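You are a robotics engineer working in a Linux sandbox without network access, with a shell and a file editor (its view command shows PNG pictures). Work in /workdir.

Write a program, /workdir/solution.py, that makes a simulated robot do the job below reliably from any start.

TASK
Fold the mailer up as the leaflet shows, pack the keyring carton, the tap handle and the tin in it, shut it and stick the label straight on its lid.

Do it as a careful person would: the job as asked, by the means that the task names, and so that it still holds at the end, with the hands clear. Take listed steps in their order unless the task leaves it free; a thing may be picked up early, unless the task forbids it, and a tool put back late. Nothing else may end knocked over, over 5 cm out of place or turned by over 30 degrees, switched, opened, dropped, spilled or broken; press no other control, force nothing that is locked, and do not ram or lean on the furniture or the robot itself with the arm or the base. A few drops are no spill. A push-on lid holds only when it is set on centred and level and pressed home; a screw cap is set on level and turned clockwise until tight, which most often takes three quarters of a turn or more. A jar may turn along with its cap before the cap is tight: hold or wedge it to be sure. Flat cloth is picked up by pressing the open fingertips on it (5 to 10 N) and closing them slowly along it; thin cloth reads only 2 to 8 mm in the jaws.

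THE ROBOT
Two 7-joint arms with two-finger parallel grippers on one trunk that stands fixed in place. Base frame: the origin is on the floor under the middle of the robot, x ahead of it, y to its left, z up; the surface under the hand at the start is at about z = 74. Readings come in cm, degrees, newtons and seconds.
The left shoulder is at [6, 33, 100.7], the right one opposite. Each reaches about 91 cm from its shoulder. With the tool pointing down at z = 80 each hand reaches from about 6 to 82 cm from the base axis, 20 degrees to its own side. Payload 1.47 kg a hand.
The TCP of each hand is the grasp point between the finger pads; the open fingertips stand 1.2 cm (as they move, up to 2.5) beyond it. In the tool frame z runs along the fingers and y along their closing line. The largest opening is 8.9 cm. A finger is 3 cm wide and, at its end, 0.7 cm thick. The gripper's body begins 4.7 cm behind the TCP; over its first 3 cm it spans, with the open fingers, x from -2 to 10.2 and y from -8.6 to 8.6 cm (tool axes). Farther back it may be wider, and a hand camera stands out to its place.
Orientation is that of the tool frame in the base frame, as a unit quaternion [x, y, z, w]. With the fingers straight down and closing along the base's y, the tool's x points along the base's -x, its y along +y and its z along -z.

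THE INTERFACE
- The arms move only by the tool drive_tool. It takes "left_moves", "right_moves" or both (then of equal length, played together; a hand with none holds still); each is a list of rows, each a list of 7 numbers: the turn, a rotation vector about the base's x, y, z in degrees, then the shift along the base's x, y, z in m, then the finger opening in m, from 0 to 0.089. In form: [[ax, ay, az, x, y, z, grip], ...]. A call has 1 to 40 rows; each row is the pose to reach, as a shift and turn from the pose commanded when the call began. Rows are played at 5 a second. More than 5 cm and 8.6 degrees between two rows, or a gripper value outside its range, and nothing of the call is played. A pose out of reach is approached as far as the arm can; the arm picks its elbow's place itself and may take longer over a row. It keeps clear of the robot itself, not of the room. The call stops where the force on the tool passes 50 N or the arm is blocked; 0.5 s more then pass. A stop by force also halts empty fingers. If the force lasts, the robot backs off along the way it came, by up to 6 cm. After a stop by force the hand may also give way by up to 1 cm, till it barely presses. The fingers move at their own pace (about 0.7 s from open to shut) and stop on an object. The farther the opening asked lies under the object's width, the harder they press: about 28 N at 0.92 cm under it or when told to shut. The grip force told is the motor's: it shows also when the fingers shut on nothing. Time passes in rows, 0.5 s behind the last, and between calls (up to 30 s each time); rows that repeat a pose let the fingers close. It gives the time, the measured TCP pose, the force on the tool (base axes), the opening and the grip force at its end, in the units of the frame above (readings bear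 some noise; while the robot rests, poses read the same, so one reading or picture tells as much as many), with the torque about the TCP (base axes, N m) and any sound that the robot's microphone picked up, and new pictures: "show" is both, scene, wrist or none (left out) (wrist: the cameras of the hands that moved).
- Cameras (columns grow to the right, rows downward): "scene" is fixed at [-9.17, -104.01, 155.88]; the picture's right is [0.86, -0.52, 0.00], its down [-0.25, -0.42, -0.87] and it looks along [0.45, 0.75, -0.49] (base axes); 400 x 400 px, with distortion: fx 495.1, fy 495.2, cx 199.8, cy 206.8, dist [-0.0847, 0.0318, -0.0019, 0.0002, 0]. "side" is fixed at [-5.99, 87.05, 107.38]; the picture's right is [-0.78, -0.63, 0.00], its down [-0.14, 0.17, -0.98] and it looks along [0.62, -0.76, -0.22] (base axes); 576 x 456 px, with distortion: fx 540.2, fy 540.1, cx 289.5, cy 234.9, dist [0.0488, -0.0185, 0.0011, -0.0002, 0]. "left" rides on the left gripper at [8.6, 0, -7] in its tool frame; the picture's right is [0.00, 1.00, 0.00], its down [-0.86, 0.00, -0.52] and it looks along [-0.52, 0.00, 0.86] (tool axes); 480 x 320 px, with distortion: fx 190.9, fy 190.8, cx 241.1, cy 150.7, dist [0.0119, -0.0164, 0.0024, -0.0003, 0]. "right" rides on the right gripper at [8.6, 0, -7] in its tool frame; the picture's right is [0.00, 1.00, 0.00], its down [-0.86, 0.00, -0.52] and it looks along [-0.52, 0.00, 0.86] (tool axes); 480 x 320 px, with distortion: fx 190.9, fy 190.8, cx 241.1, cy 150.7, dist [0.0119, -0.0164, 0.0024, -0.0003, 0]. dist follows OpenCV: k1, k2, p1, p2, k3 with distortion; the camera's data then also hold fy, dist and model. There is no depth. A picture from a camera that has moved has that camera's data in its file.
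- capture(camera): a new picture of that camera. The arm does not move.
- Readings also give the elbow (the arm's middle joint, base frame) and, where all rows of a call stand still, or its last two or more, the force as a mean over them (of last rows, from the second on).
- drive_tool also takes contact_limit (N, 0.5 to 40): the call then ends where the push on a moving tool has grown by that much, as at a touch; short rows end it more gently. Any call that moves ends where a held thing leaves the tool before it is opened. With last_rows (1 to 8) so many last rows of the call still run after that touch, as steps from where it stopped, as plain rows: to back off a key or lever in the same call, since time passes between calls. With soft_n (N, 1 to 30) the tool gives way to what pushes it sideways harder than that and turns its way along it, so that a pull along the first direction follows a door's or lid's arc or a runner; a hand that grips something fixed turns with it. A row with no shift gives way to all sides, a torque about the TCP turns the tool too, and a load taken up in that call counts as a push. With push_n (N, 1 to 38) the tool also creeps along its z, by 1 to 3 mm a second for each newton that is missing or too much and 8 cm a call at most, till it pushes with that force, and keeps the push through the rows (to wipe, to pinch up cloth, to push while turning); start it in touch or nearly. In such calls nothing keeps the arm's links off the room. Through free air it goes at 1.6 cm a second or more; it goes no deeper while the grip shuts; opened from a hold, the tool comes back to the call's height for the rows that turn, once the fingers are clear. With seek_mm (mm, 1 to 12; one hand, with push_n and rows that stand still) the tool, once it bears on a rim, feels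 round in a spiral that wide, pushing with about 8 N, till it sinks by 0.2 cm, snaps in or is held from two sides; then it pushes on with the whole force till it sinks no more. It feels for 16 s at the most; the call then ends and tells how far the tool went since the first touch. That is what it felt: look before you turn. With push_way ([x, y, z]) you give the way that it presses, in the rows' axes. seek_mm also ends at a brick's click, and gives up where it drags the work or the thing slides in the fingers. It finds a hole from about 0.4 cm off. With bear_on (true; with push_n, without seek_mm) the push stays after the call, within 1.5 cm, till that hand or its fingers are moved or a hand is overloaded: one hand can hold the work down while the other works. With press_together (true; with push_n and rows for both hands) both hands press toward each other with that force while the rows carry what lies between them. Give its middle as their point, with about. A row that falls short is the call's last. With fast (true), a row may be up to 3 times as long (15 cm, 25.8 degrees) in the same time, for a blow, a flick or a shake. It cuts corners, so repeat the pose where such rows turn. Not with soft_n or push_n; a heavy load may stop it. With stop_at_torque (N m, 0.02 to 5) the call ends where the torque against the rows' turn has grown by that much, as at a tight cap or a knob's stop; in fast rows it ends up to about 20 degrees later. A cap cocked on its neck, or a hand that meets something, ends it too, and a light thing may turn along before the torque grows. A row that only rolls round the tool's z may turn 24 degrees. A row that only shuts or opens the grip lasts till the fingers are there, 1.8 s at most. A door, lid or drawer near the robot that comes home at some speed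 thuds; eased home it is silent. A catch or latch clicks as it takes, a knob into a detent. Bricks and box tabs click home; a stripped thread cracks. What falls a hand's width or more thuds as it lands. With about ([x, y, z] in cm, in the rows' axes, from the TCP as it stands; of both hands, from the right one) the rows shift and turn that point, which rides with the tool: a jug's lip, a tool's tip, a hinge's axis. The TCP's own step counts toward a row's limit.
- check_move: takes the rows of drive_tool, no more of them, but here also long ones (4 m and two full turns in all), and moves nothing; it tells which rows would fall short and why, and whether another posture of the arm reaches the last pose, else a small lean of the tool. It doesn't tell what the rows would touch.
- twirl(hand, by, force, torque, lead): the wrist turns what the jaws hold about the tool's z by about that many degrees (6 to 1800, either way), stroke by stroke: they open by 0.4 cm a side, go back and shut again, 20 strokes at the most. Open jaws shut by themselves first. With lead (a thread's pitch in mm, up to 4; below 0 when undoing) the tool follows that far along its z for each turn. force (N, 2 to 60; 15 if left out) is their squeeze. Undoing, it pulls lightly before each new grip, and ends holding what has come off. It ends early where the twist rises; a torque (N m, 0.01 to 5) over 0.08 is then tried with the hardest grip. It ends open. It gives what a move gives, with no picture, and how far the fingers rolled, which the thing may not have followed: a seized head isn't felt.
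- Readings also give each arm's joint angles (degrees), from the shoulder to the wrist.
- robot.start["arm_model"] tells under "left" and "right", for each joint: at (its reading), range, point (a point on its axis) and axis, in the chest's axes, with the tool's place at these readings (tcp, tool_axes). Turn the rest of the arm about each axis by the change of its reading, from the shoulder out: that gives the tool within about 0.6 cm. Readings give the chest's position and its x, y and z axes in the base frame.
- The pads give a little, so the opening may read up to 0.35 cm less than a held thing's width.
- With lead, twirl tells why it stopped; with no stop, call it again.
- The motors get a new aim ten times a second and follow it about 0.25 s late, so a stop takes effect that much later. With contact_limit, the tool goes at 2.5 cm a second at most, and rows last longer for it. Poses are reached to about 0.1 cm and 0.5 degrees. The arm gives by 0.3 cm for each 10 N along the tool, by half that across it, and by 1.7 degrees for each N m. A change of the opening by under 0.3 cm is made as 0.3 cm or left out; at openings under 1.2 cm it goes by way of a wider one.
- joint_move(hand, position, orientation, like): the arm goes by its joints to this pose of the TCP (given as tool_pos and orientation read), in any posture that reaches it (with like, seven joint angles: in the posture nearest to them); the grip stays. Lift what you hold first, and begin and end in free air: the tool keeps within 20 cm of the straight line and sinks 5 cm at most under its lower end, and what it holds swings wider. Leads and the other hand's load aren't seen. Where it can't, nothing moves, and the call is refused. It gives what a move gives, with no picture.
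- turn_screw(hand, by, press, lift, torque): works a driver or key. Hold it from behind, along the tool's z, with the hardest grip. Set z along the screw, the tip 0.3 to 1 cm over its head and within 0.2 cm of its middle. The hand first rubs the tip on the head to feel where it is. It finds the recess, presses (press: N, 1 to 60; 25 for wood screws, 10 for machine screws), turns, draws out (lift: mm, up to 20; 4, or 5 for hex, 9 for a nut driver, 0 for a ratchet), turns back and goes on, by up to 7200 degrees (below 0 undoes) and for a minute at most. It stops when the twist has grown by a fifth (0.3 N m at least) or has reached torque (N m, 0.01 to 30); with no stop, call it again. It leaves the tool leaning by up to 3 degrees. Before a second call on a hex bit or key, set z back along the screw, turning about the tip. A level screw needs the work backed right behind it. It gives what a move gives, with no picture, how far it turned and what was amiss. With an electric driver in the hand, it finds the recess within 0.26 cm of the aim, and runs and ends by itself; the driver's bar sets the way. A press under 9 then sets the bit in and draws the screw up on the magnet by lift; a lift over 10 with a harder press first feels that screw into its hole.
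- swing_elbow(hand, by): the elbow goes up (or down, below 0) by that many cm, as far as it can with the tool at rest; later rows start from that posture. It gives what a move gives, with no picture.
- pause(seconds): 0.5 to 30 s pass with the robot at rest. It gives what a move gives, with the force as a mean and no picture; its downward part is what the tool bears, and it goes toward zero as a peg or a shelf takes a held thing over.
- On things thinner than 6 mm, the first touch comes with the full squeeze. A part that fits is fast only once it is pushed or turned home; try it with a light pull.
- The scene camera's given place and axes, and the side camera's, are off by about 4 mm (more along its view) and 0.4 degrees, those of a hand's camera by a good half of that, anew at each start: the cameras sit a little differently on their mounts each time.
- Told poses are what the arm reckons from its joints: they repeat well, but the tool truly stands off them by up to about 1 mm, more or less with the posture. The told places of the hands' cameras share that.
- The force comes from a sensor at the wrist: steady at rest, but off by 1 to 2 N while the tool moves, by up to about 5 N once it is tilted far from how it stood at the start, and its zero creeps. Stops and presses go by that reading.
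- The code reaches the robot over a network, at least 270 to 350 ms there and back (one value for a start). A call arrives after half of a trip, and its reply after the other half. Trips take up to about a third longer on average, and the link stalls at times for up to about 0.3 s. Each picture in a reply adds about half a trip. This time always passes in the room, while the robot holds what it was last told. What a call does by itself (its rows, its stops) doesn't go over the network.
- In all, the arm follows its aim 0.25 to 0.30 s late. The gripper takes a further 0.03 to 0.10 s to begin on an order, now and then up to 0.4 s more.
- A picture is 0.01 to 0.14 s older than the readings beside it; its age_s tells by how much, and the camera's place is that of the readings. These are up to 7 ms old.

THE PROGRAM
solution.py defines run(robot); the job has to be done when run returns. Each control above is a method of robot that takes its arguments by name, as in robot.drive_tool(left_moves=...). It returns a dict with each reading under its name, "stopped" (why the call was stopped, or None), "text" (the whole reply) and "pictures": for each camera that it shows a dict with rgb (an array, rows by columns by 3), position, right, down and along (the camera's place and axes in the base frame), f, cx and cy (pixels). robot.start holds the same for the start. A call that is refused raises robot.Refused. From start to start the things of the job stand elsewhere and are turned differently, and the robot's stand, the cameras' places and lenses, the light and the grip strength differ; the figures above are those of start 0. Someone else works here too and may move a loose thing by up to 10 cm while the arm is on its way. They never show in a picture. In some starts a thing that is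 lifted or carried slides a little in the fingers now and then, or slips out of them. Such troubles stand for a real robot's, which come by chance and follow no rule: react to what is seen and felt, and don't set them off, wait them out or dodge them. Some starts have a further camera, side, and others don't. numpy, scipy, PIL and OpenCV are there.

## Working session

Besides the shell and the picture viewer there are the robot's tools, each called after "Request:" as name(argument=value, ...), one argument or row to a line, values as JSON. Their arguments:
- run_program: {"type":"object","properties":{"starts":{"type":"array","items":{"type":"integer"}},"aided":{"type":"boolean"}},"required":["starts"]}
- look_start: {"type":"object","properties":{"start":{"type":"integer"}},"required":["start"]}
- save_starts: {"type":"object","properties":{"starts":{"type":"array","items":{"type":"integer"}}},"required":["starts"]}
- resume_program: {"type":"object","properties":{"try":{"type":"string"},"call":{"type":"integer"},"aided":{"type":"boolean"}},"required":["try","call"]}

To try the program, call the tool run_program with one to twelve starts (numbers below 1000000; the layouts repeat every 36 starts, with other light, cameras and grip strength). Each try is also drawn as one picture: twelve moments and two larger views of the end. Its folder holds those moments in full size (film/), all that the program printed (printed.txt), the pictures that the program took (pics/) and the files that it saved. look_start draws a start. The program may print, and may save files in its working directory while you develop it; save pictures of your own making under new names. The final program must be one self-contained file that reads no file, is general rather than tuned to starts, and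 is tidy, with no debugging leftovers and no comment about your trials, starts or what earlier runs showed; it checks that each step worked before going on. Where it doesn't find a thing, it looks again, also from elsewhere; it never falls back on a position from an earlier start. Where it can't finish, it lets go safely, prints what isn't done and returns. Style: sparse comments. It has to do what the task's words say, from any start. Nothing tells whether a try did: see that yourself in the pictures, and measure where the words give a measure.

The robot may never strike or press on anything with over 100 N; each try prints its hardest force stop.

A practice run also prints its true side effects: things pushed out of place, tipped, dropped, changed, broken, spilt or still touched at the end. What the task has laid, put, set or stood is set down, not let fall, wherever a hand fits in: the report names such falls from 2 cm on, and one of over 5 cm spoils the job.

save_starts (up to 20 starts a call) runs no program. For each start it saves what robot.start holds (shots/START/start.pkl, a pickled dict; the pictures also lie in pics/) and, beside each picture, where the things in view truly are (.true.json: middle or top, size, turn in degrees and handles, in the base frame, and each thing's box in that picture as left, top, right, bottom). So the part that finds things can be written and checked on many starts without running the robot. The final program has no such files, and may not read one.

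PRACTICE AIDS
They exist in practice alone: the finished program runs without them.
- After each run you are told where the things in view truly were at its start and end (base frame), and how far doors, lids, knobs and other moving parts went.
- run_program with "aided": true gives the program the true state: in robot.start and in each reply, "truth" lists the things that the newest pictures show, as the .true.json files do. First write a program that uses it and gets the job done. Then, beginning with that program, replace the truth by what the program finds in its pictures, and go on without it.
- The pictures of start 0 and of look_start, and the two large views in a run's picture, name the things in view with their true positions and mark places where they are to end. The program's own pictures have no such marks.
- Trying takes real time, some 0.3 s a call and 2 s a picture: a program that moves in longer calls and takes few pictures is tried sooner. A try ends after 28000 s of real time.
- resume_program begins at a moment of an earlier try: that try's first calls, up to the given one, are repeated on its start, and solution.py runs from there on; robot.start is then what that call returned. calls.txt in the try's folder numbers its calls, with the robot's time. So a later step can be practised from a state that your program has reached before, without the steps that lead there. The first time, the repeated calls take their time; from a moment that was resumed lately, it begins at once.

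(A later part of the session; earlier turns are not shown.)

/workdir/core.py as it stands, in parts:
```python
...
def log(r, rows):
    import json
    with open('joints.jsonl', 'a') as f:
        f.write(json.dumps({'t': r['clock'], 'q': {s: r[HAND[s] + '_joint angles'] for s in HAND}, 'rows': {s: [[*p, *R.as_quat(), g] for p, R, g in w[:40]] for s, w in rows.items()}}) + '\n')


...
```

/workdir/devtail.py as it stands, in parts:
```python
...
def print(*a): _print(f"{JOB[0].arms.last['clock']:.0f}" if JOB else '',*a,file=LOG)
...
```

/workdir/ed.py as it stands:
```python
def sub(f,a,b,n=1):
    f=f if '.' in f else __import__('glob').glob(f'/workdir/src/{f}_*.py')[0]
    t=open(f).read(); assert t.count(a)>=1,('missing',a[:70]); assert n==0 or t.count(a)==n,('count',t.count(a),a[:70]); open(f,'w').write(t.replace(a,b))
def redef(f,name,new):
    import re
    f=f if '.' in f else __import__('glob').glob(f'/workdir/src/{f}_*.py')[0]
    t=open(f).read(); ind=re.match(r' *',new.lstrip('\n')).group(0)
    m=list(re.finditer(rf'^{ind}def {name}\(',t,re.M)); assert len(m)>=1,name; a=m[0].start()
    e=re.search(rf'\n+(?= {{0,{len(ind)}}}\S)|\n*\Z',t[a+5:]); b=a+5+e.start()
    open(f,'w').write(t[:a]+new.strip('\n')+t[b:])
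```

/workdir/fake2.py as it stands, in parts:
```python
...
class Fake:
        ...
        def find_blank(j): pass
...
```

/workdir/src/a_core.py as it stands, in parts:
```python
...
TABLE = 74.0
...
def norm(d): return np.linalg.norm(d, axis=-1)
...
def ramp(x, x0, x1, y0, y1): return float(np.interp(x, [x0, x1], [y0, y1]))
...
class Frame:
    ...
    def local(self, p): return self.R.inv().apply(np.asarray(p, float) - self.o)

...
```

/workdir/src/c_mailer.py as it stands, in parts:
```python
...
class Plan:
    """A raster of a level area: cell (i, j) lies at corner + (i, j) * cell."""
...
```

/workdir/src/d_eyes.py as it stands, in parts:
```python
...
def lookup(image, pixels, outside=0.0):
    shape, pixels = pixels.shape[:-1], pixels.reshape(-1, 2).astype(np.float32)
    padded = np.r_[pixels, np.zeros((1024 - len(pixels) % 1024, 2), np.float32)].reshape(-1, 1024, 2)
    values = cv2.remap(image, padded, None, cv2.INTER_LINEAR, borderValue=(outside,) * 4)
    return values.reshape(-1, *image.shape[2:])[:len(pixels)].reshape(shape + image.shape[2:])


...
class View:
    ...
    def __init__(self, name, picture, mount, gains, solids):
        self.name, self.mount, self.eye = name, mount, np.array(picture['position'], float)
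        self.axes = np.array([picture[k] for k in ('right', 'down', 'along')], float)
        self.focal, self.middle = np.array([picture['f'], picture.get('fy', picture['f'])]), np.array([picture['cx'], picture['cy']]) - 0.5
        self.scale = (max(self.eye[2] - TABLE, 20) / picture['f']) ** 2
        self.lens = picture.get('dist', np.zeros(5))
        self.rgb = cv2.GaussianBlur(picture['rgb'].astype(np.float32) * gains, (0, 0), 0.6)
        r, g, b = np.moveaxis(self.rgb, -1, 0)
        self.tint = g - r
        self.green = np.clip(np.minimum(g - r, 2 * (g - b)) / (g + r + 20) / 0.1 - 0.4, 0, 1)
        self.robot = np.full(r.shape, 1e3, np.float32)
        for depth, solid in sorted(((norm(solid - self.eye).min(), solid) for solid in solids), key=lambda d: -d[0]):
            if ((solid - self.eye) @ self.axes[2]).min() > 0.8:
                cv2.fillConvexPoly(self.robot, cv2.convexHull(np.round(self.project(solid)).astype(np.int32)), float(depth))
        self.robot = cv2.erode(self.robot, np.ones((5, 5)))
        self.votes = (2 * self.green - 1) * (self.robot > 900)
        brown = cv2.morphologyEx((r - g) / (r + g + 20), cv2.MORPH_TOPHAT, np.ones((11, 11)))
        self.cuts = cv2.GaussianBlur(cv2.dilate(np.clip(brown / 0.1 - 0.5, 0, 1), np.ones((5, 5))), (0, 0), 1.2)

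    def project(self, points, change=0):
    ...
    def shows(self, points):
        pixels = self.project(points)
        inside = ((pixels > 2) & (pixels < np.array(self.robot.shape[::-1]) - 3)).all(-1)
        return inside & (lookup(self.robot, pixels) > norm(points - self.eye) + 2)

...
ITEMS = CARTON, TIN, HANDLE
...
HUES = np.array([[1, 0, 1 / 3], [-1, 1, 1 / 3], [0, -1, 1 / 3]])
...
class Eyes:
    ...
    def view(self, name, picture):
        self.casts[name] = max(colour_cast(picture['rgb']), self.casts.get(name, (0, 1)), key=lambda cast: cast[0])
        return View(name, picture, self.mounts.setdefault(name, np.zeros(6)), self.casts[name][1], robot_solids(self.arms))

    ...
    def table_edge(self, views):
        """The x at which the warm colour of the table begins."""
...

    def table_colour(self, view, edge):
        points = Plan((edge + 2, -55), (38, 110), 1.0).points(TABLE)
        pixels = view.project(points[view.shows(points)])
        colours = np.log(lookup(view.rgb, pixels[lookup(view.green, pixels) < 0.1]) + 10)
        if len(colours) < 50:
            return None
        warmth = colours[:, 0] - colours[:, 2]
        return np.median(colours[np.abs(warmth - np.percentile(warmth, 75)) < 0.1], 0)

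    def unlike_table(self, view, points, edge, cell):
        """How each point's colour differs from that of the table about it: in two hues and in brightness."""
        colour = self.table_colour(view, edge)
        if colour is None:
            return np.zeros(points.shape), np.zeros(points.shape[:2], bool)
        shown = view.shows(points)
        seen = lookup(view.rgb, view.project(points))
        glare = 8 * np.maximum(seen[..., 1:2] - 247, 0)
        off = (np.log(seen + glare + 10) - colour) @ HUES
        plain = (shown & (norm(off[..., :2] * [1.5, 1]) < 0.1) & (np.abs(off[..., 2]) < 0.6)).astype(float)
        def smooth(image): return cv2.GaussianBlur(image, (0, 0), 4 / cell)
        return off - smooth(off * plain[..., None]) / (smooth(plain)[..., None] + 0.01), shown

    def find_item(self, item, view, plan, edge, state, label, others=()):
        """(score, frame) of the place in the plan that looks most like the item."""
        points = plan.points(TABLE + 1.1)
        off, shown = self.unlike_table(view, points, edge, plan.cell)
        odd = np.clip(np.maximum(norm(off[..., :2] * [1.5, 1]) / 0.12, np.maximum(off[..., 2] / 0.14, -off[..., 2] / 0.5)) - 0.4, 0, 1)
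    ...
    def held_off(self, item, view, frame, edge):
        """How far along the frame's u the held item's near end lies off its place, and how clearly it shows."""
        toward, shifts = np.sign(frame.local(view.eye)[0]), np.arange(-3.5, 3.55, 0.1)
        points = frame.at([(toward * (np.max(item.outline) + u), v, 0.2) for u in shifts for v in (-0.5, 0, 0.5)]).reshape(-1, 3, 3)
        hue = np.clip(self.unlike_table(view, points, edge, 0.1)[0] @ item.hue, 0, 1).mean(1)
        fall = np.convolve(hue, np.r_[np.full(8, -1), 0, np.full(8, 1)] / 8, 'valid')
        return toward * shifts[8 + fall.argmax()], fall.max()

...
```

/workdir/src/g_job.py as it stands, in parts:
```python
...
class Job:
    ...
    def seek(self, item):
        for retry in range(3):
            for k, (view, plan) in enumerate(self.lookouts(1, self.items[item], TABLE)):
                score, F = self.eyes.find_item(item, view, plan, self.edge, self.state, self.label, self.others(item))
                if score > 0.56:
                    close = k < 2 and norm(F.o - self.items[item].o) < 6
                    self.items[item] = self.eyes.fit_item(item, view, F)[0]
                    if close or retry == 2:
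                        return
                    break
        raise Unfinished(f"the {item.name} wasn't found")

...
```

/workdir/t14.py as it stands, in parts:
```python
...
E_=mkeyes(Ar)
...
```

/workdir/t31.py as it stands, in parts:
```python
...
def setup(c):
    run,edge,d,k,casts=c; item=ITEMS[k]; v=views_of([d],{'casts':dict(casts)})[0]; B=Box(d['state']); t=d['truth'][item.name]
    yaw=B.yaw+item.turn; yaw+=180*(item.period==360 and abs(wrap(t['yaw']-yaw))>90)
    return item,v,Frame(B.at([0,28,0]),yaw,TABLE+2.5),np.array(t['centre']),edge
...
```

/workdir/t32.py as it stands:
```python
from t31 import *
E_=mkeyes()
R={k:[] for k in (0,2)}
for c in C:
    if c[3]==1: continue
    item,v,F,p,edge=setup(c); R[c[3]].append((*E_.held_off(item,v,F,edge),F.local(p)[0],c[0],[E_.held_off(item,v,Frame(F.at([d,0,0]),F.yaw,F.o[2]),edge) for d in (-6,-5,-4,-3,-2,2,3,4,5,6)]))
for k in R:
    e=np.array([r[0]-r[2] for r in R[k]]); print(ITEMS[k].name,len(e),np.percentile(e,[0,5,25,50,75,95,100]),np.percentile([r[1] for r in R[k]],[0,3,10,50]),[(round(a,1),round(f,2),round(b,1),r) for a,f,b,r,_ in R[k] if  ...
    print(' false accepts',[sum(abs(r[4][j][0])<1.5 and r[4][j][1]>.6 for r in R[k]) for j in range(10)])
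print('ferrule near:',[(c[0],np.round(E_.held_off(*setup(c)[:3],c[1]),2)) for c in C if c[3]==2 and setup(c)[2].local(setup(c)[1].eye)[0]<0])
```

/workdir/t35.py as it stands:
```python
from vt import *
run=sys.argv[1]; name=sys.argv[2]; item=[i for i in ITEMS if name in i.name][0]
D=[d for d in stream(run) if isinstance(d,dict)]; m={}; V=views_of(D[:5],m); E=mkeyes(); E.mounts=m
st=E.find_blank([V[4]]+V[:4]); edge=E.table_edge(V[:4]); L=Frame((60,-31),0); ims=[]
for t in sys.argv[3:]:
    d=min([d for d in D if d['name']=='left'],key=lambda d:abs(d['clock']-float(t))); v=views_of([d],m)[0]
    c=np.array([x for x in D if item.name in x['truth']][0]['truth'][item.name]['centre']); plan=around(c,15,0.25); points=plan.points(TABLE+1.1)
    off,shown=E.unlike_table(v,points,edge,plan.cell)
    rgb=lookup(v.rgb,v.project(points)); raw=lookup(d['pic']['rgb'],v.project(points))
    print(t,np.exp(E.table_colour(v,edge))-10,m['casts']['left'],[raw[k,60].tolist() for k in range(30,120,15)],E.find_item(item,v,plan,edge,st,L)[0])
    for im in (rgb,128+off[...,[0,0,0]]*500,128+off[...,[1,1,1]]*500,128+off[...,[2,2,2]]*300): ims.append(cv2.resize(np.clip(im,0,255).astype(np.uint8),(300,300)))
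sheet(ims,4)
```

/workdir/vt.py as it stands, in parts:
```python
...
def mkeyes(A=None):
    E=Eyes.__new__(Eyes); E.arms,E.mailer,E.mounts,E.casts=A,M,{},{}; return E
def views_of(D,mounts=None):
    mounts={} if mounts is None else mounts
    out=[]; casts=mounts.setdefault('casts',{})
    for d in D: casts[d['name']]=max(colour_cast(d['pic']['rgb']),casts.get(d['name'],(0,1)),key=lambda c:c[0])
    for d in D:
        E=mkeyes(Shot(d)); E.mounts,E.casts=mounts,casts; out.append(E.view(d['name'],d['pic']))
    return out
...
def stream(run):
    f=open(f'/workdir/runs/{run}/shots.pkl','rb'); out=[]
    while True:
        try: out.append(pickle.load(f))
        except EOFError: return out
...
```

View /tmp/m.png

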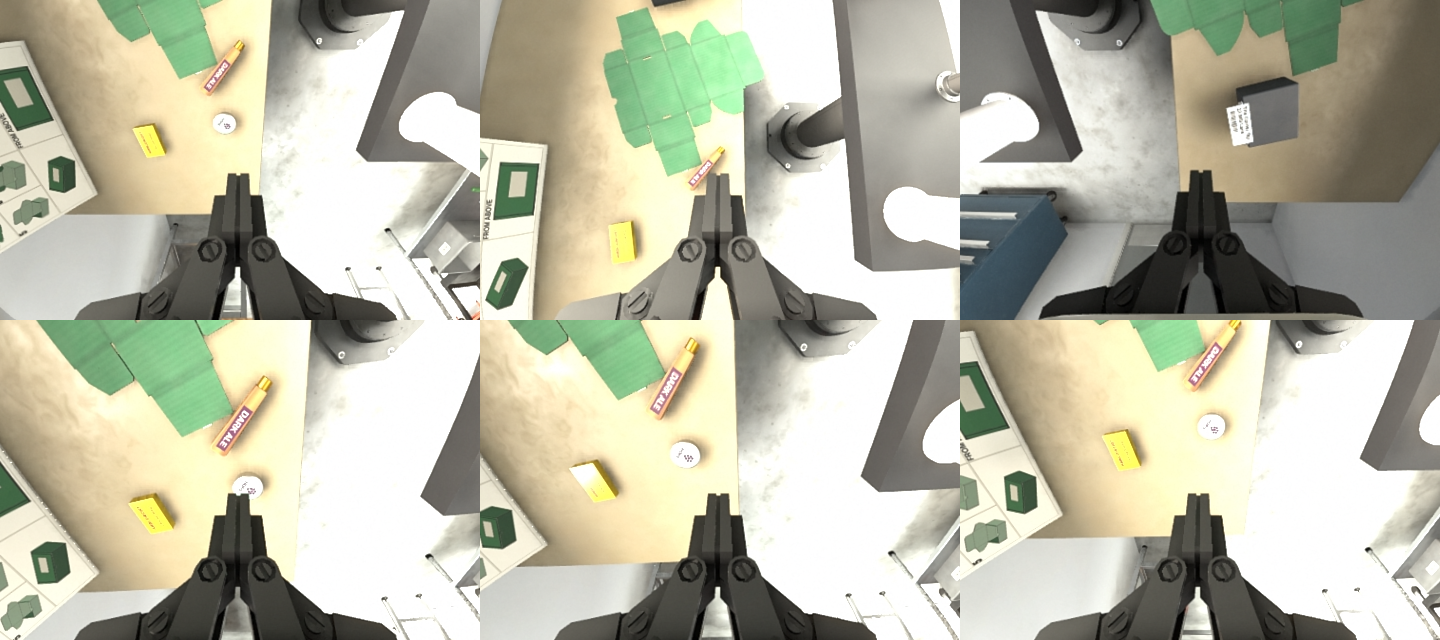

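```bash
cd /workdir; cat t17.py | head -30; cat t31.py | head -40; cat ed.py; mkdir -p keep/v077; cp src/*.py keep/v077/
cat > t36.py <<'E'
"""find_item bench under overexposure: t36.py gain"""
from t17 import *
import t18
C=list(t18.C)
def extra():
    D=[d for d in stream('077_start45') if isinstance(d,dict)]; m={}; V=views_of(D[:5],m); E=mkeyes(); E.mounts=m
    st=E.find_blank([V[4]]+V[:4]); edge=E.table_edge(V[:4])
    return [('077_start45',edge,{**d,'tag':'survey' if k<5 else 'lookouts'},st) for k,d in enumerate(D[:14]) if d['name']=='left']
def bright(c,level):
    run,edge,d,st=c
    if not level: return c
    v=views_of([d])[0]; col=E_.table_colour(v,edge)
    if col is None: return c
    g=level/(np.exp(col[1])-10); return run,edge,{**d,'pic':{**d['pic'],'rgb':np.clip(d['pic']['rgb']*g,0,255).astype(np.uint8)}},st
def one(a): return t18.one(bright(*a))
if __name__=='__main__':
    from multiprocessing import Pool
    cv2.setNumThreads(1); P=Pool(2)
    for r in sum(P.map(t18.one,extra()),[]):
        if not r[2] or r[3]<0.7 or r[7]>0.5: print('  45:',r[0],r[1],r[2],round(r[3],2),r[6],round(r[7],1))
    for level in map(float,sys.argv[1:]):
      R=sum(P.map(one,[(c,level) for c in C]),[]); print('LEVEL',level)
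      for item in ITEMS:
        for far in (1,0):
            r=[x for x in R if x[0]==item.name and x[1]==far]; g=[x for x in r if x[2]]; w=[x[3] for x in r if not x[2]]
            print(' ',item.name,'far' if far else 'near',len(r),'score',np.percentile([x[3] for x in g],[0,5,25,50]),'low',sum(x[3]<.56 for x in g),'err',np.percentile([x[7] for x in g],[50,95,100]),np.percentile([x[8] for x in g],[50,100]),'wrong',len(w),round(max(w,default=0),2))
E
time python3 t36.py 0 230 250
```

```text
"""item finder on all logged seek/survey pictures: t17.py RUNS..."""
from t14 import *
import os
def jobs(run):
    f=open(f'/workdir/runs/{run}/jobs.pkl','rb'); out=[]
    while True:
        try: out.append(pickle.load(f))
        except EOFError: return out
def edge_of(run):
    return float([l for l in open(f'/workdir/runs/{run}/log.txt') if 'GOAL' in l][0].split('edge')[1])
if __name__=='__main__':
    run='065_start13'; D=[d for d in stream(run) if isinstance(d,dict) and d['name']=='left']; ims=[]
    for t in (48,62):
        d=min(D,key=lambda d:abs(d['clock']-t)); v=views_of([d])[0]; plan=around(np.array([78,8.]),15,0.25)
        pts=plan.points(TABLE+1.1); off,shown=E_.unlike_table(v,pts,edge_of(run),0.25); print(np.exp(E_.table_colour(v,edge_of(run)))-10, lookup(v.rgb,v.project(np.array([[78,8,75.7],[70,0,74],[70,15,74]]))),off[60,60])
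        odd=np.clip(np.maximum(norm(off[..., :2] * [1.5, 1]) / 0.12, np.maximum(off[..., 2] / 0.2, -off[..., 2] / 0.5)) - 0.4, 0, 1)
        for im in (lookup(v.rgb,v.project(pts)),np.dstack([odd*255]*3),np.dstack([shown*255]*3)): ims.append(cv2.resize(np.clip(im,0,255).astype(np.uint8),None,fx=2,fy=2))
    sheet(ims,6)
"""bench of the in-hand check"""
from vt import *
import os,re
def cases():
    out=[]
    for run in sorted(os.path.basename(p) for p in glob.glob('/workdir/runs/06[5-9]_start*')+glob.glob('/workdir/runs/07*_start*')):
        try: S=stream(run); edge=float(re.search(r'edge ([\d.]+)',open(f'/workdir/runs/{run}/log.txt').read()).group(1))
        except Exception: continue
        casts={}
        for d in S:
            if not isinstance(d,dict) or d['name']!='left': continue
            casts['left']=max(colour_cast(d['pic']['rgb']),casts.get('left',(0,1)),key=lambda c:c[0])
            if 'slid' in d['tag']:
                p=d['pose'][1][0]
                got=[(norm(np.array(d['truth'][i.name]['centre'])-p),k) for k,i in enumerate(ITEMS) if i.name in d['truth'] and d['truth'][i.name]['centre'][2]>76.3 and norm(np.array(d['truth'][i.name]['centre'])-p)<9]
                if got: out.append((run,edge,d,min(got)[1],dict(casts)))
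    return out
if not os.path.exists('/tmp/held.pkl'): pickle.dump(cases(),open('/tmp/held.pkl','wb'))
C=pickle.load(open('/tmp/held.pkl','rb'))
def setup(c):
    run,edge,d,k,casts=c; item=ITEMS[k]; v=views_of([d],{'casts':dict(casts)})[0]; B=Box(d['state']); t=d['truth'][item.name]
    yaw=B.yaw+item.turn; yaw+=180*(item.period==360 and abs(wrap(t['yaw']-yaw))>90)
    return item,v,Frame(B.at([0,28,0]),yaw,TABLE+2.5),np.array(t['centre']),edge
if __name__=='__main__':
    print(len(C)); ims=[]
    for k in range(3):
        for c in [c for c in C if c[3]==k][::7][:8]:
            item,v,F,p,edge=setup(c); ims.append(np.clip(v.rgb,0,255).astype(np.uint8)[:,140:340])
    sheet(ims,8)
def sub(f,a,b,n=1):
    f=f if '.' in f else __import__('glob').glob(f'/workdir/src/{f}_*.py')[0]
    t=open(f).read(); assert t.count(a)>=1,('missing',a[:70]); assert n==0 or t.count(a)==n,('count',t.count(a),a[:70]); open(f,'w').write(t.replace(a,b))
def redef(f,name,new):
    import re
    f=f if '.' in f else __import__('glob').glob(f'/workdir/src/{f}_*.py')[0]
    t=open(f).read(); ind=re.match(r' *',new.lstrip('\n')).group(0)
    m=list(re.finditer(rf'^{ind}def {name}\(',t,re.M)); assert len(m)>=1,name; a=m[0].start()
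    e=re.search(rf'\n+(?= {{0,{len(ind)}}}\S)|\n*\Z',t[a+5:]); b=a+5+e.start()
    open(f,'w').write(t[:a]+new.strip('\n')+t[b:])
  45: keyring carton True True 0.83 6 0.6
  45: tap handle True True 0.66 6 0.4
  45: tap handle False True 0.46 17 0.4
  45: tin False True 0.45 19 0.5
  45: tap handle False False 0.4 19 0.9
  45: tin False True 0.4 21 0.4
  45: tap handle False True 0.47 21 1.1
  45: tin False True 0.6 24 0.2
  45: tap handle False True 0.46 24 0.4
  45: keyring carton False True 0.79 26 0.9
  45: tin False True 0.46 28 0.4
  45: tap handle False True 0.41 32 0.3
  45: tap handle False True 0.46 34 0.3
  45: tap handle False True 0.26 38 0.3
LEVEL 0.0
  keyring carton far 31 score [0.72 0.78 0.86 0.88] low 0 err [0.31 0.65 0.91] [0.86 7.75] wrong 0 0
  keyring carton near 86 score [0.65 0.73 0.82 0.89] low 0 err [0.26 0.5  0.62] [0.75 7.17] wrong 0 0
  tin far 31 score [0.77 0.79 0.86 0.89] low 0 err [0.29 0.72 0.76] [0. 0.] wrong 0 0
  tin near 99 score [0.82 0.86 0.92 0.95] low 0 err [0.2  0.47 0.87] [0. 0.] wrong 0 0
  tap handle far 30 score [0.75 0.8  0.86 0.9 ] low 0 err [0.21 0.4  0.52] [0.33 0.91] wrong 0 0
  tap handle near 87 score [0.61 0.74 0.85 0.87] low 0 err [0.2  0.32 0.37] [0.35 1.08] wrong 0 0
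LEVEL 230.0
  keyring carton far 31 score [0.6  0.64 0.75 0.86] low 0 err [0.35 0.68 0.92] [0.72 8.25] wrong 0 0
  keyring carton near 86 score [0.54 0.62 0.78 0.84] low 2 err [0.26 0.55 0.65] [0.78 7.3 ] wrong 0 0
  tin far 31 score [0.49 0.53 0.74 0.83] low 3 err [0.25 0.67 0.76] [0. 0.] wrong 1 0.56
  tin near 99 score [0.43 0.64 0.88 0.92] low 2 err [0.21 0.59 0.97] [0. 0.] wrong 0 0
  tap handle far 30 score [0.43 0.58 0.75 0.85] low 2 err [0.22 0.48 0.61] [0.36 1.51] wrong 1 0.29
  tap handle near 87 score [0.47 0.55 0.76 0.82] low 5 err [0.22 0.34 1.34] [0.38 1.65] wrong 2 0.19
LEVEL 250.0
  keyring carton far 31 score [0.19 0.44 0.72 0.85] low 4 err [0.32 0.68 0.92] [1.1  8.34] wrong 6 0.5
  keyring carton near 86 score [0.22 0.41 0.58 0.76] low 15 err [0.29 0.64 1.7 ] [ 0.78 26.15] wrong 19 0.5
  tin far 31 score [0.33 0.37 0.47 0.6 ] low 10 err [0.41 0.75 1.02] [0. 0.] wrong 8 0.58
  tin near 99 score [0.2  0.26 0.44 0.64] low 34 err [0.23 0.93 1.56] [0. 0.] wrong 9 0.37
  tap handle far 30 score [0.23 0.26 0.51 0.57] low 10 err [0.3  1.24 1.46] [  0.64 176.44] wrong 5 0.47
  tap handle near 87 score [0.12 0.2  0.48 0.58] low 35 err [0.23 0.98 1.4 ] [  0.56 175.87] wrong 12 0.48
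real	1m24.577s
user	2m40.569s
sys	0m1.364s
```

```bash
cd /workdir; grep -n "def ramp" src/*.py; python3 - <<'E'
from ed import *
sub('d',"""        self.lens = picture.get('dist', np.zeros(5))
""","""        self.lens, self.full = picture.get('dist', np.zeros(5)), 247 * gains * np.ones(3)
""")
redef('d','table_colour','''
    def table_colour(self, view, edge):
        points = Plan((edge + 2, -55), (38, 110), 1.0).points(TABLE)
        pixels = view.project(points[view.shows(points)])
        colours = lookup(view.rgb, pixels[lookup(view.green, pixels) < 0.1])
        if len(colours) < 50:
            return None
        logs, clipped = np.log(colours + 10), colours[:, 0] > view.full[0]
        warmth = logs[:, 0] - logs[:, 2]
        table = np.abs(warmth - np.percentile(warmth, 75, method='nearest')) < 0.1
        return np.median(logs[table & ~clipped if np.sum(table & ~clipped) > 50 else table], 0)
''')
redef('d','unlike_table','''
    def unlike_table(self, view, points, edge, cell):
        """How each point's colour differs from that of the table about it: in two hues and in brightness."""
        colour = self.table_colour(view, edge)
        if colour is None:
            return np.zeros(points.shape), np.zeros(points.shape[:2], bool)
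        shown, seen = view.shows(points), lookup(view.rgb, view.project(points))
        off, clipped = np.log(seen + 10) - colour, seen > view.full
        for k in (1, 0):  # a channel that bright light has clipped may be as high as the table's would be
            off[..., k] = np.where(clipped[..., k] & ~clipped[..., 2], off[..., k:k + 2].max(-1), off[..., k])
        off = off @ HUES
        plain = (shown & (norm(off[..., :2] * [1.5, 1]) < 0.1) & (np.abs(off[..., 2]) < 0.6)).astype(float)
        def smooth(image): return cv2.GaussianBlur(image, (0, 0), 4 / cell)
        about = smooth(off * plain[..., None]) / (smooth(plain)[..., None] + 0.01)
        off[..., 2] += 0.03 * np.maximum(seen[..., 1] - 247, 0) * ramp(np.exp(colour[1] + about[..., 2]) - 10, 225, 240, 1, 0)
        return off - about, shown
''')
E
time python3 t36.py 0 230 250
```

```text
src/a_core.py:43:def ramp(x, x0, x1, y0, y1): return float(np.interp(x, [x0, x1], [y0, y1]))multiprocessing.pool.RemoteTraceback: 
"""
Traceback (most recent call last):
  File "/workdir/t18.py", line 27, in one
    sc,F=E_.find_item(item,v,plan,edge,st,Frame((50,-90),0)); ok=norm(F.o[:2]-p[:2])<1.6
         ~~~~~~~~~~~~^^^^^^^^^^^^^^^^^^^^^^^^^^^^^^^^^^^^^^^
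  File "/workdir/src/d_eyes.py", line 348, in find_item
    off, shown = self.unlike_table(view, points, edge, plan.cell)
                 ~~~~~~~~~~~~~~~~~^^^^^^^^^^^^^^^^^^^^^^^^^^^^^^^
  File "/workdir/src/d_eyes.py", line 342, in unlike_table
    off[..., 2] += 0.03 * np.maximum(seen[..., 1] - 247, 0) * ramp(np.exp(colour[1] + about[..., 2]) - 10, 225, 240, 1, 0)
                                                              ~~~~^^^^^^^^^^^^^^^^^^^^^^^^^^^^^^^^^^^^^^^^^^^^^^^^^^^^^^^^
  File "/workdir/src/a_core.py", line 43, in ramp
    def ramp(x, x0, x1, y0, y1): return float(np.interp(x, [x0, x1], [y0, y1]))
                                        ~~~~~^^^^^^^^^^^^^^^^^^^^^^^^^^^^^^^^^^
TypeError: only length-1 arrays can be converted to Python scalars
"""

The above exception was the direct cause of the following exception:

Traceback (most recent call last):
  File "/workdir/t36.py", line 19, in <module>
    for r in sum(P.map(t18.one,extra()),[]):
                 ~~~~~^^^^^^^^^^^^^^^^^
TypeError: only length-1 arrays can be converted to Python scalars

real	0m2.085s
user	0m2.181s
sys	0m0.195s
```

```bash
cd /workdir; python3 - <<'E'
from ed import *
sub('d',"ramp(np.exp(colour[1] + about[..., 2]) - 10, 225, 240, 1, 0)","np.interp(np.exp(colour[1] + about[..., 2]) - 10, (225, 240), (1, 0))")
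E
time python3 t36.py 0 230 250
```

```text
  45: keyring carton True True 0.83 6 0.6
  45: tap handle True True 0.69 6 0.4
  45: tap handle False True 0.69 17 0.4
  45: tin False True 0.89 19 0.5
  45: tap handle False True 0.65 19 0.5
  45: tap handle False True 0.58 21 0.4
  45: tap handle False True 0.55 24 0.3
  45: keyring carton False True 0.78 26 0.9
  45: keyring carton False True 0.83 28 0.7
  45: tap handle False True 0.66 32 0.3
  45: tap handle False True 0.59 34 0.3
  45: tap handle False True 0.63 38 0.3
LEVEL 0.0
  keyring carton far 31 score [0.72 0.81 0.86 0.88] low 0 err [0.31 0.65 0.91] [0.86 7.75] wrong 0 0
  keyring carton near 86 score [0.67 0.73 0.82 0.89] low 0 err [0.27 0.5  0.62] [0.75 7.17] wrong 0 0
  tin far 31 score [0.77 0.79 0.86 0.89] low 0 err [0.29 0.72 0.76] [0. 0.] wrong 0 0
  tin near 99 score [0.82 0.86 0.92 0.95] low 0 err [0.2  0.47 0.87] [0. 0.] wrong 0 0
  tap handle far 30 score [0.75 0.8  0.86 0.9 ] low 0 err [0.21 0.4  0.52] [0.33 0.91] wrong 0 0
  tap handle near 87 score [0.61 0.74 0.85 0.87] low 0 err [0.2  0.32 0.37] [0.35 1.08] wrong 0 0
LEVEL 230.0
  keyring carton far 31 score [0.41 0.66 0.79 0.87] low 1 err [0.34 0.63 0.92] [0.72 8.25] wrong 0 0
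  keyring carton near 86 score [0.48 0.67 0.8  0.87] low 1 err [0.25 0.51 0.65] [0.81 7.3 ] wrong 0 0
  tin far 31 score [0.75 0.75 0.81 0.84] low 0 err [0.24 0.67 0.76] [0. 0.] wrong 0 0
  tin near 99 score [0.78 0.81 0.9  0.93] low 0 err [0.21 0.41 0.68] [0. 0.] wrong 0 0
  tap handle far 30 score [0.62 0.68 0.77 0.84] low 0 err [0.23 0.42 0.52] [  0.42 179.26] wrong 0 0
  tap handle near 87 score [0.53 0.63 0.76 0.83] low 1 err [0.22 0.34 0.92] [0.38 2.08] wrong 0 0
LEVEL 250.0
  keyring carton far 31 score [0.41 0.47 0.77 0.86] low 5 err [0.33 0.64 0.92] [0.62 8.34] wrong 1 0.38
  keyring carton near 86 score [0.24 0.48 0.64 0.82] low 12 err [0.26 0.57 1.2 ] [ 0.77 27.75] wrong 7 0.62
  tin far 31 score [0.46 0.58 0.75 0.83] low 2 err [0.25 0.69 0.76] [0. 0.] wrong 0 0
  tin near 99 score [0.36 0.43 0.82 0.9 ] low 12 err [0.23 0.72 1.57] [0. 0.] wrong 0 0
  tap handle far 30 score [0.57 0.6  0.69 0.78] low 0 err [0.24 0.47 0.57] [0.46 2.75] wrong 0 0
  tap handle near 87 score [0.39 0.52 0.65 0.75] low 9 err [0.2  0.42 1.67] [  0.4  175.96] wrong 1 0.52
real	1m21.188s
user	2m36.099s
sys	0m1.437s
```

```bash
cd /workdir; python3 t35.py 077_start45 handle 17 24 35
```

```text
17 [225.74 211.91 174.2 ] (np.int64(13020), array([0.97, 1.  , 1.03], dtype=float32)) [[255, 255, 224], [254, 234, 183], [255, 251, 250], [217, 211, 164], [138, 208, 146], [254, 248, 197]] 0.6886467
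24 [220.84 205.8  168.19] (np.int64(13020), array([0.97, 1.  , 1.03], dtype=float32)) [[254, 254, 232], [255, 242, 190], [233, 209, 206], [190, 210, 158], [139, 211, 148], [254, 249, 194]] 0.54188347
35 [232.24 216.77 177.56] (np.int64(16897), array([0.97, 1.  , 1.04], dtype=float32)) [[255, 255, 241], [255, 254, 201], [252, 243, 246], [250, 246, 190], [156, 234, 165], [255, 255, 212]] 0.58739114
```

View /tmp/m.png

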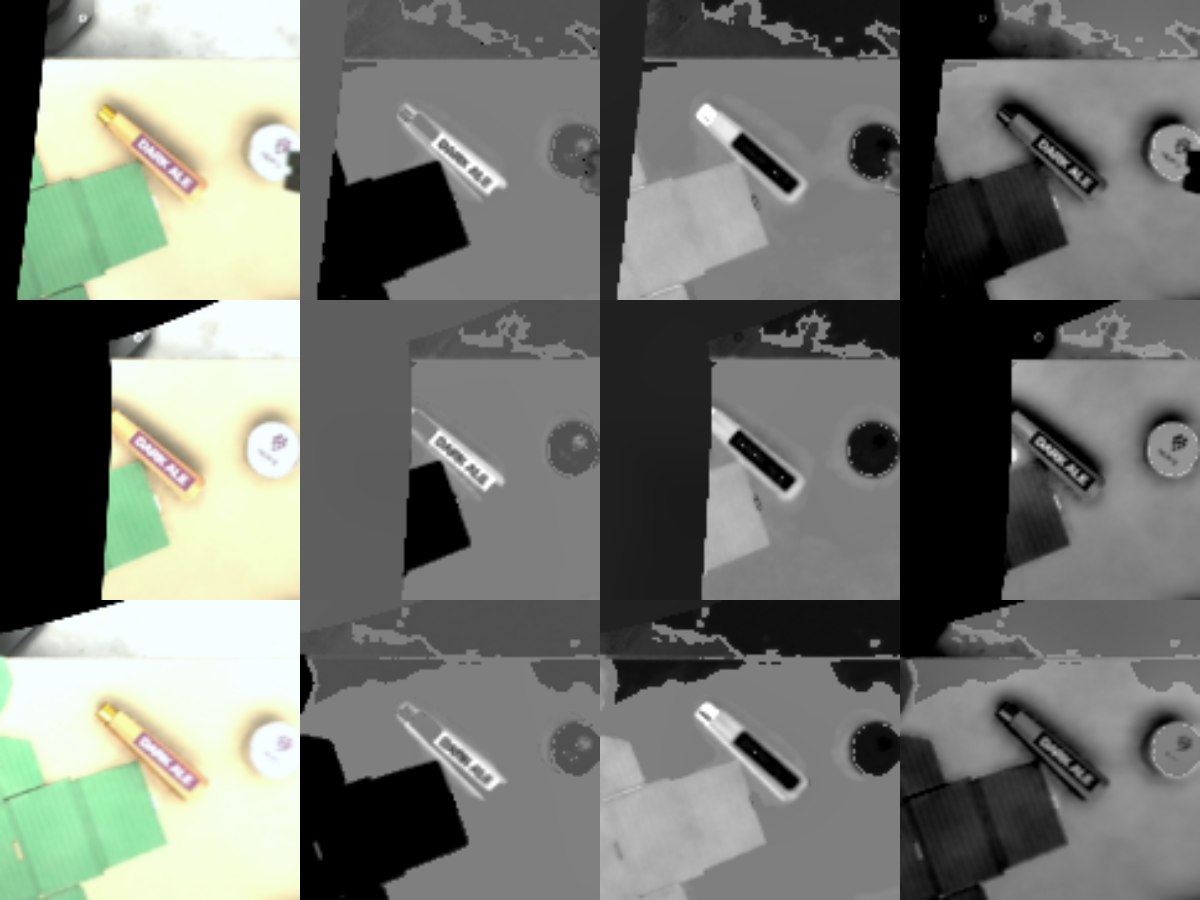

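```bash
cd /workdir; python3 - <<'E'
from ed import *
sub('g',"if score > 0.56:","if score > 0.56 - 0.06 * retry:")
E
python3 t26.py 0; python3 t32.py | cut -c1-420; cat > t37.py <<'E'
"""held_off under overexposure"""
from t31 import *
E_=mkeyes()
for level in map(float,sys.argv[1:]):
  R={k:[] for k in (0,2)}
  for c in C:
    if c[3]==1: continue
    item,v,F,p,edge=setup(c); col=E_.table_colour(v,edge); g=level/(np.exp(col[1])-10); d=c[2]
    c=(*c[:2],{**d,'pic':{**d['pic'],'rgb':np.clip(d['pic']['rgb']*g,0,255).astype(np.uint8)}},*c[3:]); item,v,F,p,edge=setup(c)
    R[c[3]].append((*E_.held_off(item,v,F,edge),F.local(p)[0]))
  for k in R:
    r=np.array(R[k]); ok=np.abs(r[:,2])<1.2; print(level,ITEMS[k].name,len(r),'err',np.percentile(r[ok,0]-r[ok,2],[0,5,50,95,100]),'rejected',np.sum(ok&((np.abs(r[:,0])>1.5)|(r[:,1]<.6))))
E
python3 t37.py 230 250
```

```text
065_start11 | tin 0.39 err 0.7
068_start2 | tin 0.48 err 0.8
069_start31 | label 0.85 err 2.3
069_start7 | label 0.85 err 15.3
070_start211 | label 0.81 err 1.2
43 runs
keyring carton 55 [-0.51 -0.43 -0.34 -0.18 -0.02  0.12  0.23] [0.77 1.   1.   1.  ] []
 false accepts [np.int64(0), np.int64(0), np.int64(0), np.int64(0), np.int64(5), np.int64(0), np.int64(0), np.int64(0), np.int64(0), np.int64(0)]
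tap handle 52 [-8.53 -0.22 -0.1   0.04  0.13  0.29  0.34] [0.41 0.79 0.81 0.97] [(np.float64(-1.4), np.float64(0.41), np.float64(7.1), '074_start221')]
 false accepts [np.int64(0), np.int64(1), np.int64(4), np.int64(3), np.int64(0), np.int64(1), np.int64(1), np.int64(1), np.int64(0), np.int64(0)]
ferrule near: [('065_start11', array([-0.2 ,  0.82])), ('065_start19', array([0.1 , 0.83])), ('065_start8', array([-0.  ,  0.81])), ('068_start21', array([-0.1 ,  0.84])), ('068_start22', array([-0.2 ,  0.79])), ('068_start25', array([-0.3 ,  0.78])), ('069_start33', array([-0.2 ,  0.79])), ('069_start7', array([-0.  ,  0.86])), ('069_start9', array([0.2 , 0.88])), ('070_start180', array([0.1 , 0.83])), ('070_start18
230.0 keyring carton 55 err [-0.51 -0.47 -0.18  0.12  0.19] rejected 0
230.0 tap handle 52 err [-1.76 -1.61 -0.08  0.29  0.34] rejected 7
250.0 keyring carton 55 err [-0.51 -0.47 -0.19  0.12  0.19] rejected 0
250.0 tap handle 52 err [-1.76 -1.63 -1.17  0.15  0.46] rejected 9
```

```bash
cd /workdir; for h in "8, 2.5, 0" "8, 4, 0"; do sed -i -E "s/360, \(8, [0-9.]+, 0\)/360, ($h)/" src/d_eyes.py; echo HUE $h; python3 t32.py | cut -c1-300 | sed -n 3,4p;  python3 t37.py 230 250 | grep handle; python3 t36.py 0 240 | grep -E "handle|LEVEL"; done
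```

```text
HUE 8, 2.5, 0
tap handle 52 [-8.53 -0.22 -0.08  0.05  0.13  0.29  0.34] [0.46 0.84 0.89 0.97] [(np.float64(-1.4), np.float64(0.46), np.float64(7.1), '074_start221')]
 false accepts [np.int64(0), np.int64(0), np.int64(1), np.int64(1), np.int64(0), np.int64(0), np.int64(1), np.int64(1), np.int64(1), np.int64(0)]
230.0 tap handle 52 err [-0.43 -0.21  0.06  0.32  0.34] rejected 0
250.0 tap handle 52 err [-1.76 -0.21  0.07  0.35  0.51] rejected 1
  45: tap handle False True 0.65 19 0.5
  45: tap handle False True 0.59 21 0.4
  45: tap handle False True 0.55 24 0.3
  45: tap handle False True 0.67 32 0.3
  45: tap handle False True 0.61 34 0.3
  45: tap handle False True 0.65 38 0.3
LEVEL 0.0
  tap handle far 30 score [0.72 0.77 0.83 0.87] low 0 err [0.21 0.4  0.52] [0.33 0.91] wrong 0 0
  tap handle near 87 score [0.59 0.71 0.82 0.85] low 0 err [0.2  0.32 0.37] [0.35 1.08] wrong 0 0
LEVEL 240.0
  tap handle far 30 score [0.63 0.68 0.73 0.81] low 0 err [0.24 0.45 0.52] [0.4  3.96] wrong 0 0
  tap handle near 87 score [0.53 0.62 0.73 0.8 ] low 1 err [0.22 0.37 0.91] [0.34 2.78] wrong 0 0
HUE 8, 4, 0
tap handle 52 [-8.53 -0.23 -0.07  0.04  0.13  0.31  0.34] [0.49 0.86 0.88 0.97] [(np.float64(-1.4), np.float64(0.49), np.float64(7.1), '074_start221')]
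 false accepts [np.int64(0), np.int64(0), np.int64(0), np.int64(0), np.int64(0), np.int64(0), np.int64(1), np.int64(1), np.int64(1), np.int64(0)]
230.0 tap handle 52 err [-0.43 -0.21  0.06  0.31  0.34] rejected 0
250.0 tap handle 52 err [-0.43 -0.19  0.07  0.35  0.51] rejected 0
  45: tap handle True True 0.7 6 0.4
  45: tap handle False True 0.64 19 0.5
  45: tap handle False True 0.59 21 0.4
  45: tap handle False True 0.55 24 0.3
  45: tap handle False True 0.67 32 0.3
  45: tap handle False True 0.6 34 0.3
  45: tap handle False True 0.65 38 0.3
LEVEL 0.0
  tap handle far 30 score [0.7  0.75 0.81 0.85] low 0 err [0.21 0.4  0.52] [0.33 0.91] wrong 0 0
  tap handle near 87 score [0.57 0.68 0.8  0.83] low 0 err [0.2  0.32 0.37] [0.35 1.08] wrong 0 0
LEVEL 240.0
  tap handle far 30 score [0.63 0.67 0.73 0.8 ] low 0 err [0.24 0.45 0.52] [0.4  3.96] wrong 0 0
  tap handle near 87 score [0.53 0.62 0.73 0.79] low 2 err [0.22 0.37 0.91] [0.34 2.78] wrong 0 0
```

```bash
cd /workdir; sed -i -E "s/360, \(8, [0-9.]+, 0\)/360, (8, 2.5, 0)/" src/d_eyes.py; for s in 14 17 21 50 53 57 9; do echo == $s; grep -E "MODE|BLANK|STOP|Trouble|stopped" runs/077_start$s/log.txt | cut -c1-130 | grep -A2 -B1 "MODE D" | head -24; done; sed -n 1,150p src/b_arms.py
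```

```text
== 14
252 BLANK [55.2, -11.3, 82.2] err [0.1, -0.2, 0.2]
278 MODE D len [np.float64(6.0), np.float64(18.6)]
302 BLANK [51.7, -8.6, 52.9] err [0.1, -0.2, -0.1]
328 MODE C len [np.float64(4.9), np.float64(20.4)]
== 17
248 BLANK [55.3, 20.2, 253.8] err [0.2, 0.1, -0.3]
277 MODE D len [np.float64(18.2), np.float64(6.7)]
302 BLANK [50.4, 25.2, 288.5] err [0.2, 0.0, -0.2]
332 MODE C len [np.float64(14.6), np.float64(7.9)]
--
463 BLANK [46.6, 24.1, 343.2] err [0.1, 0.1, 0.2]
490 MODE D len [np.float64(5.4), np.float64(1.6)]
510 BLANK [45.3, 22.7, 354.7] err [0.2, 0.2, -0.3]
== 21
11 BLANK [61.3, 2.3, 284.9] err [0.2, 0.1, -0.1]
130 MODE D len [np.float64(24.9), np.float64(13.4)]
144   STOP stopped in row 1 (right hand):  at 50 N  [-0.0, -1.0, -1.0] [0.0, 0.0, -1.0] [53, 39, -16, 108, 30, 9, -17]
145 Trouble: stopped in row 1 (right hand): the force on the tool passed its limit at 50 N (the readings are from after the stop);
== 50
176 BLANK [58.1, -13.7, 109.0] err [-0.0, 0.2, -0.0]
203 MODE D len [np.float64(6.6), np.float64(18.0)]
229 BLANK [55.7, -13.0, 90.2] err [-0.0, 0.2, -0.1]
257 MODE C len [np.float64(6.3), np.float64(17.9)]
--
366 BLANK [49.5, -8.4, 40.9] err [-0.1, 0.3, -0.1]
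392 MODE D len [np.float64(3.8), np.float64(16.2)]
414 BLANK [45.3, -6.4, 11.3] err [-0.1, 0.2, 0.3]
440 MODE C len [np.float64(2.1), np.float64(5.2)]
== 53
184 BLANK [51.9, 19.1, 250.3] err [0.1, 0.0, 0.1]
235 MODE D len [np.float64(13.2), np.float64(10.5)]
260 BLANK [50.4, 23.4, 291.9] err [0.0, 0.0, 0.2]
291 MODE C len [np.float64(14.4), np.float64(7.4)]
--
385 BLANK [48.8, 21.9, 307.0] err [0.1, -0.0, 0.0]
413 MODE D len [np.float64(14.9), np.float64(8.8)]
438 BLANK [45.6, 23.7, 354.1] err [0.1, -0.0, -0.0]
== 57
151 BLANK [55.5, 9.7, 319.5] err [-0.1, 0.0, 0.5]
205 MODE D len [np.float64(20.4), np.float64(8.4)]
229 BLANK [48.9, 14.7, -0.3] err [-0.1, -0.1, -0.3]
== 9
250 BLANK [63.5, 14.0, 280.7] err [0.1, 0.1, -0.3]
278 MODE D len [np.float64(20.5), np.float64(3.0)]
304 BLANK [60.0, 16.1, 308.1] err [-0.0, 0.1, 0.0]
358 MODE C len [np.float64(22.1), np.float64(1.5)]
--
457 BLANK [54.7, 14.7, 338.5] err [-0.0, 0.1, 0.5]
483 MODE D len [np.float64(12.7), np.float64(1.5)]
503 BLANK [50.5, 12.5, 2.6] err [0.0, 0.1, -0.4]
532 MODE C len [np.float64(1.9), np.float64(0.8)]
from a_core import *


class Arms:
    def __init__(self, robot):
        self.robot, self.last, self.loaded = robot, robot.start, False
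        self.chains = {s: Chain(s, robot.start['arm_model'][HAND[s]], robot.start['chest position']) for s in HAND}
        self.cmd = {s: (*self.pose(s), min(8.9, self.opening(s))) for s in HAND}
        self.heard, self.zero = '', {s: 0 for s in HAND}

    def pose(self, s): return np.array(self.last[HAND[s] + '_tool_pos'], float), Rot.from_quat(self.last[HAND[s] + '_orientation'])
    def force(self, s): return np.array(self.last[HAND[s] + '_ft_force'], float) - self.zero[s]
    def tare(self, s): self.zero[s] += self.force(s)
    def opening(self, s): return float(self.last[HAND[s] + '_opening'])
    def joints(self, s): return np.array([self.last[HAND[s] + '_joint angles']], float)
    def sync(self, s): self.cmd[s] = (*self.pose(s), self.cmd[s][2])

    def shifted(self, s, d, grip=None):
        p, R, g = self.cmd[s]
        return p + d, R, g if grip is None else grip

    def rows(self, way, s, step, turn):
        return [row for a, b in zip([self.cmd[s], *way], way) for row in between(a, b, step, turn)]

    def send(self, rows, **options):
        """Plays as many of the hands' rows as go in one call. Returns how far it came, and whether that was short."""
        moves = {HAND[s] + '_moves': [[*np.degrees((R * self.cmd[s][1].inv()).as_rotvec()).tolist(), *((p - self.cmd[s][0]) / 100).tolist(),
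                                       float(np.clip(g / 100, 0, 0.089))] for p, R, g in way[:40]] for s, way in rows.items()}
        self.last = self.robot.drive_tool(**moves, **options)
        stopped, text = self.last['stopped'], self.last['text']
        self.heard += ' '.join(re.findall('heard: (.*)', text))
        cut = re.search(r'(?:stopped in|out of reach.*?) row (\d+)', stopped or text)
        for s, way in rows.items():
            done = min(int(cut.group(1)) if cut else 40, len(way))
            self.cmd[s] = way[done - 1]
        for s in HAND if stopped else rows if cut or 'push_n' in options else ():
            self.sync(s)
        return done, bool(stopped or cut)

    def go(self, s, way, step=4.5, turn=8.4, dwell=0, **options):
        """Drives hand s through [(position, rotation, opening), ...]; False where it ended at the touch asked for."""
        rows = self.rows(way, s, step, turn) + [way[-1]] * dwell
        while rows:
            other = self.cmd[-s]
            done, short = self.send({s: rows}, **options)
            aim, rows, stopped = rows[done - 1], rows[done:], self.last['stopped']
            if stopped:
                if 'as much as was asked' in stopped:
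                    return False
                if 'blocked' in stopped:
                    self.chains[s].shunned.append(self.joints(s))
                if self.loaded or 'left the tool' not in stopped:
                    raise Trouble(stopped)
                if norm(other[0] - self.cmd[-s][0]) > 0.1:
                    self.go(-s, [other])
                rows = [aim, *rows]
            elif short and (norm(self.cmd[s][0] - aim[0]) > 1 or (self.cmd[s][1] * aim[1].inv()).magnitude() > 0.1):
                self.chains[s].shunned.append(self.joints(s))
                raise Trouble(f'the {HAND[s]} arm fell short')
            if short:
                rows = self.rows(rows, s, step, turn)
        return True

    def together(self, rows, **options):
        """Drives the hands through their rows in step."""
        for k in range(0, max(map(len, rows.values())), 40):
            if self.send({s: way[k:] for s, way in rows.items()}, **options)[1]:
                raise Trouble(self.last['stopped'] or 'an arm fell short')

    def room(self, s, way):
        chain = self.chains[s]
        return chain.follow(chain.postures(way[0]), way).max(initial=-90)

    def lead_in(self, s, way):
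        """The better of the two straight ways to the way's first pose, and the room that the arm keeps through both."""
        leads = rolling(self.cmd[s], way[0])
        rooms = [self.chains[s].follow(self.joints(s), lead + way)[0] for lead in leads]
        pick = int(rooms[0] + 3 < min(rooms[1], 10))
        return leads[pick], rooms[pick]

    def change_posture(self, s, pose, joints):
        with suppress(Trouble):
            self.go(s, [self.shifted(s, UP * max(TABLE + 31 - self.cmd[s][0][2], 0), pose[2])])
        with suppress(self.robot.Refused):
            self.last = self.robot.joint_move(hand=HAND[s], position=pose[0].tolist(), orientation=pose[1].as_quat().tolist(),
                                              like=joints.tolist())
            wanted, reached = self.chains[s].place(np.r_[[joints], self.joints(s)])[2][:, 3, 2]
            if wanted < reached - 1.5:
                self.last = self.robot.swing_elbow(hand=HAND[s], by=float(wanted - reached))
            self.sync(s)

    def prepare(self, s, way, park):
        """Brings the hand, which is in free air, to the way's first pose, in a posture from which the arm can follow the rest.

        The posture is changed, where that is needed, at park.
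        """
        if norm(self.pose(s)[0] - self.cmd[s][0]) > 0.25:
            self.sync(s)  # a push leaves the robot's aim off the measured pose
        chain, there = self.chains[s], (park, *way[0][1:])
        lead, room = self.lead_in(s, way)
        if room < 6:
            postures = chain.postures(there)
            rooms = chain.follow(postures, between(there, way[0]) + way)
            merits = np.minimum(rooms, 16) - 0.02 * np.abs(postures - self.joints(s)).sum(1)
            for _ in range(4):
                hopeful = np.flatnonzero(rooms > room + 3)
                if room >= 6 or not len(hopeful):
                    break
                best = hopeful[merits[hopeful].argmax()]
                rooms[np.abs(postures - postures[best]).max(1) < 15] = -np.inf
                self.change_posture(s, there, postures[best])
                lead, room = self.lead_in(s, way)
        self.go(s, lead)


class Rehearsal(Arms):
    """Stands in for the arms and only notes the poses asked of one hand."""

    def __init__(self, arms, s):
        self.cmd, self.s, self.loaded, self.way = dict(arms.cmd), s, False, []

    def pose(self, s): return self.cmd[s][:2]
    def force(self, s): return np.full(3, np.nan)
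    def tare(self, s): pass
    def opening(self, s): return np.nan

    def go(self, s, way, **_):
        if s == self.s:
            self.cmd[s] = self.cmd[s] if self.way else way[0]
            self.way += self.rows(way, s, 4.5, 8.4)
        self.cmd[s] = way[-1]
        return True

    def together(self, rows, **_):
        for s, way in rows.items():
            self.go(s, way[::3] + way[-1:])


def away_from(pose):
    p, R, grip = backed(pose, 6)
    return [(p, R, grip), (np.r_[p[:2], max(p[2], TABLE + 19)], R, grip)]


def rehearse(arms, B, s, stages):
    """The poses that the stages lead the hand through, coming and going along its own axis."""
    stand_in = Rehearsal(arms, s)
    for stage in stages:
        stage(stand_in, B, s)
    way = stand_in.way
    return [backed(way[0], 8), backed(way[0], 4), *way, backed(way[-1], 3), *away_from(way[-1])]
```

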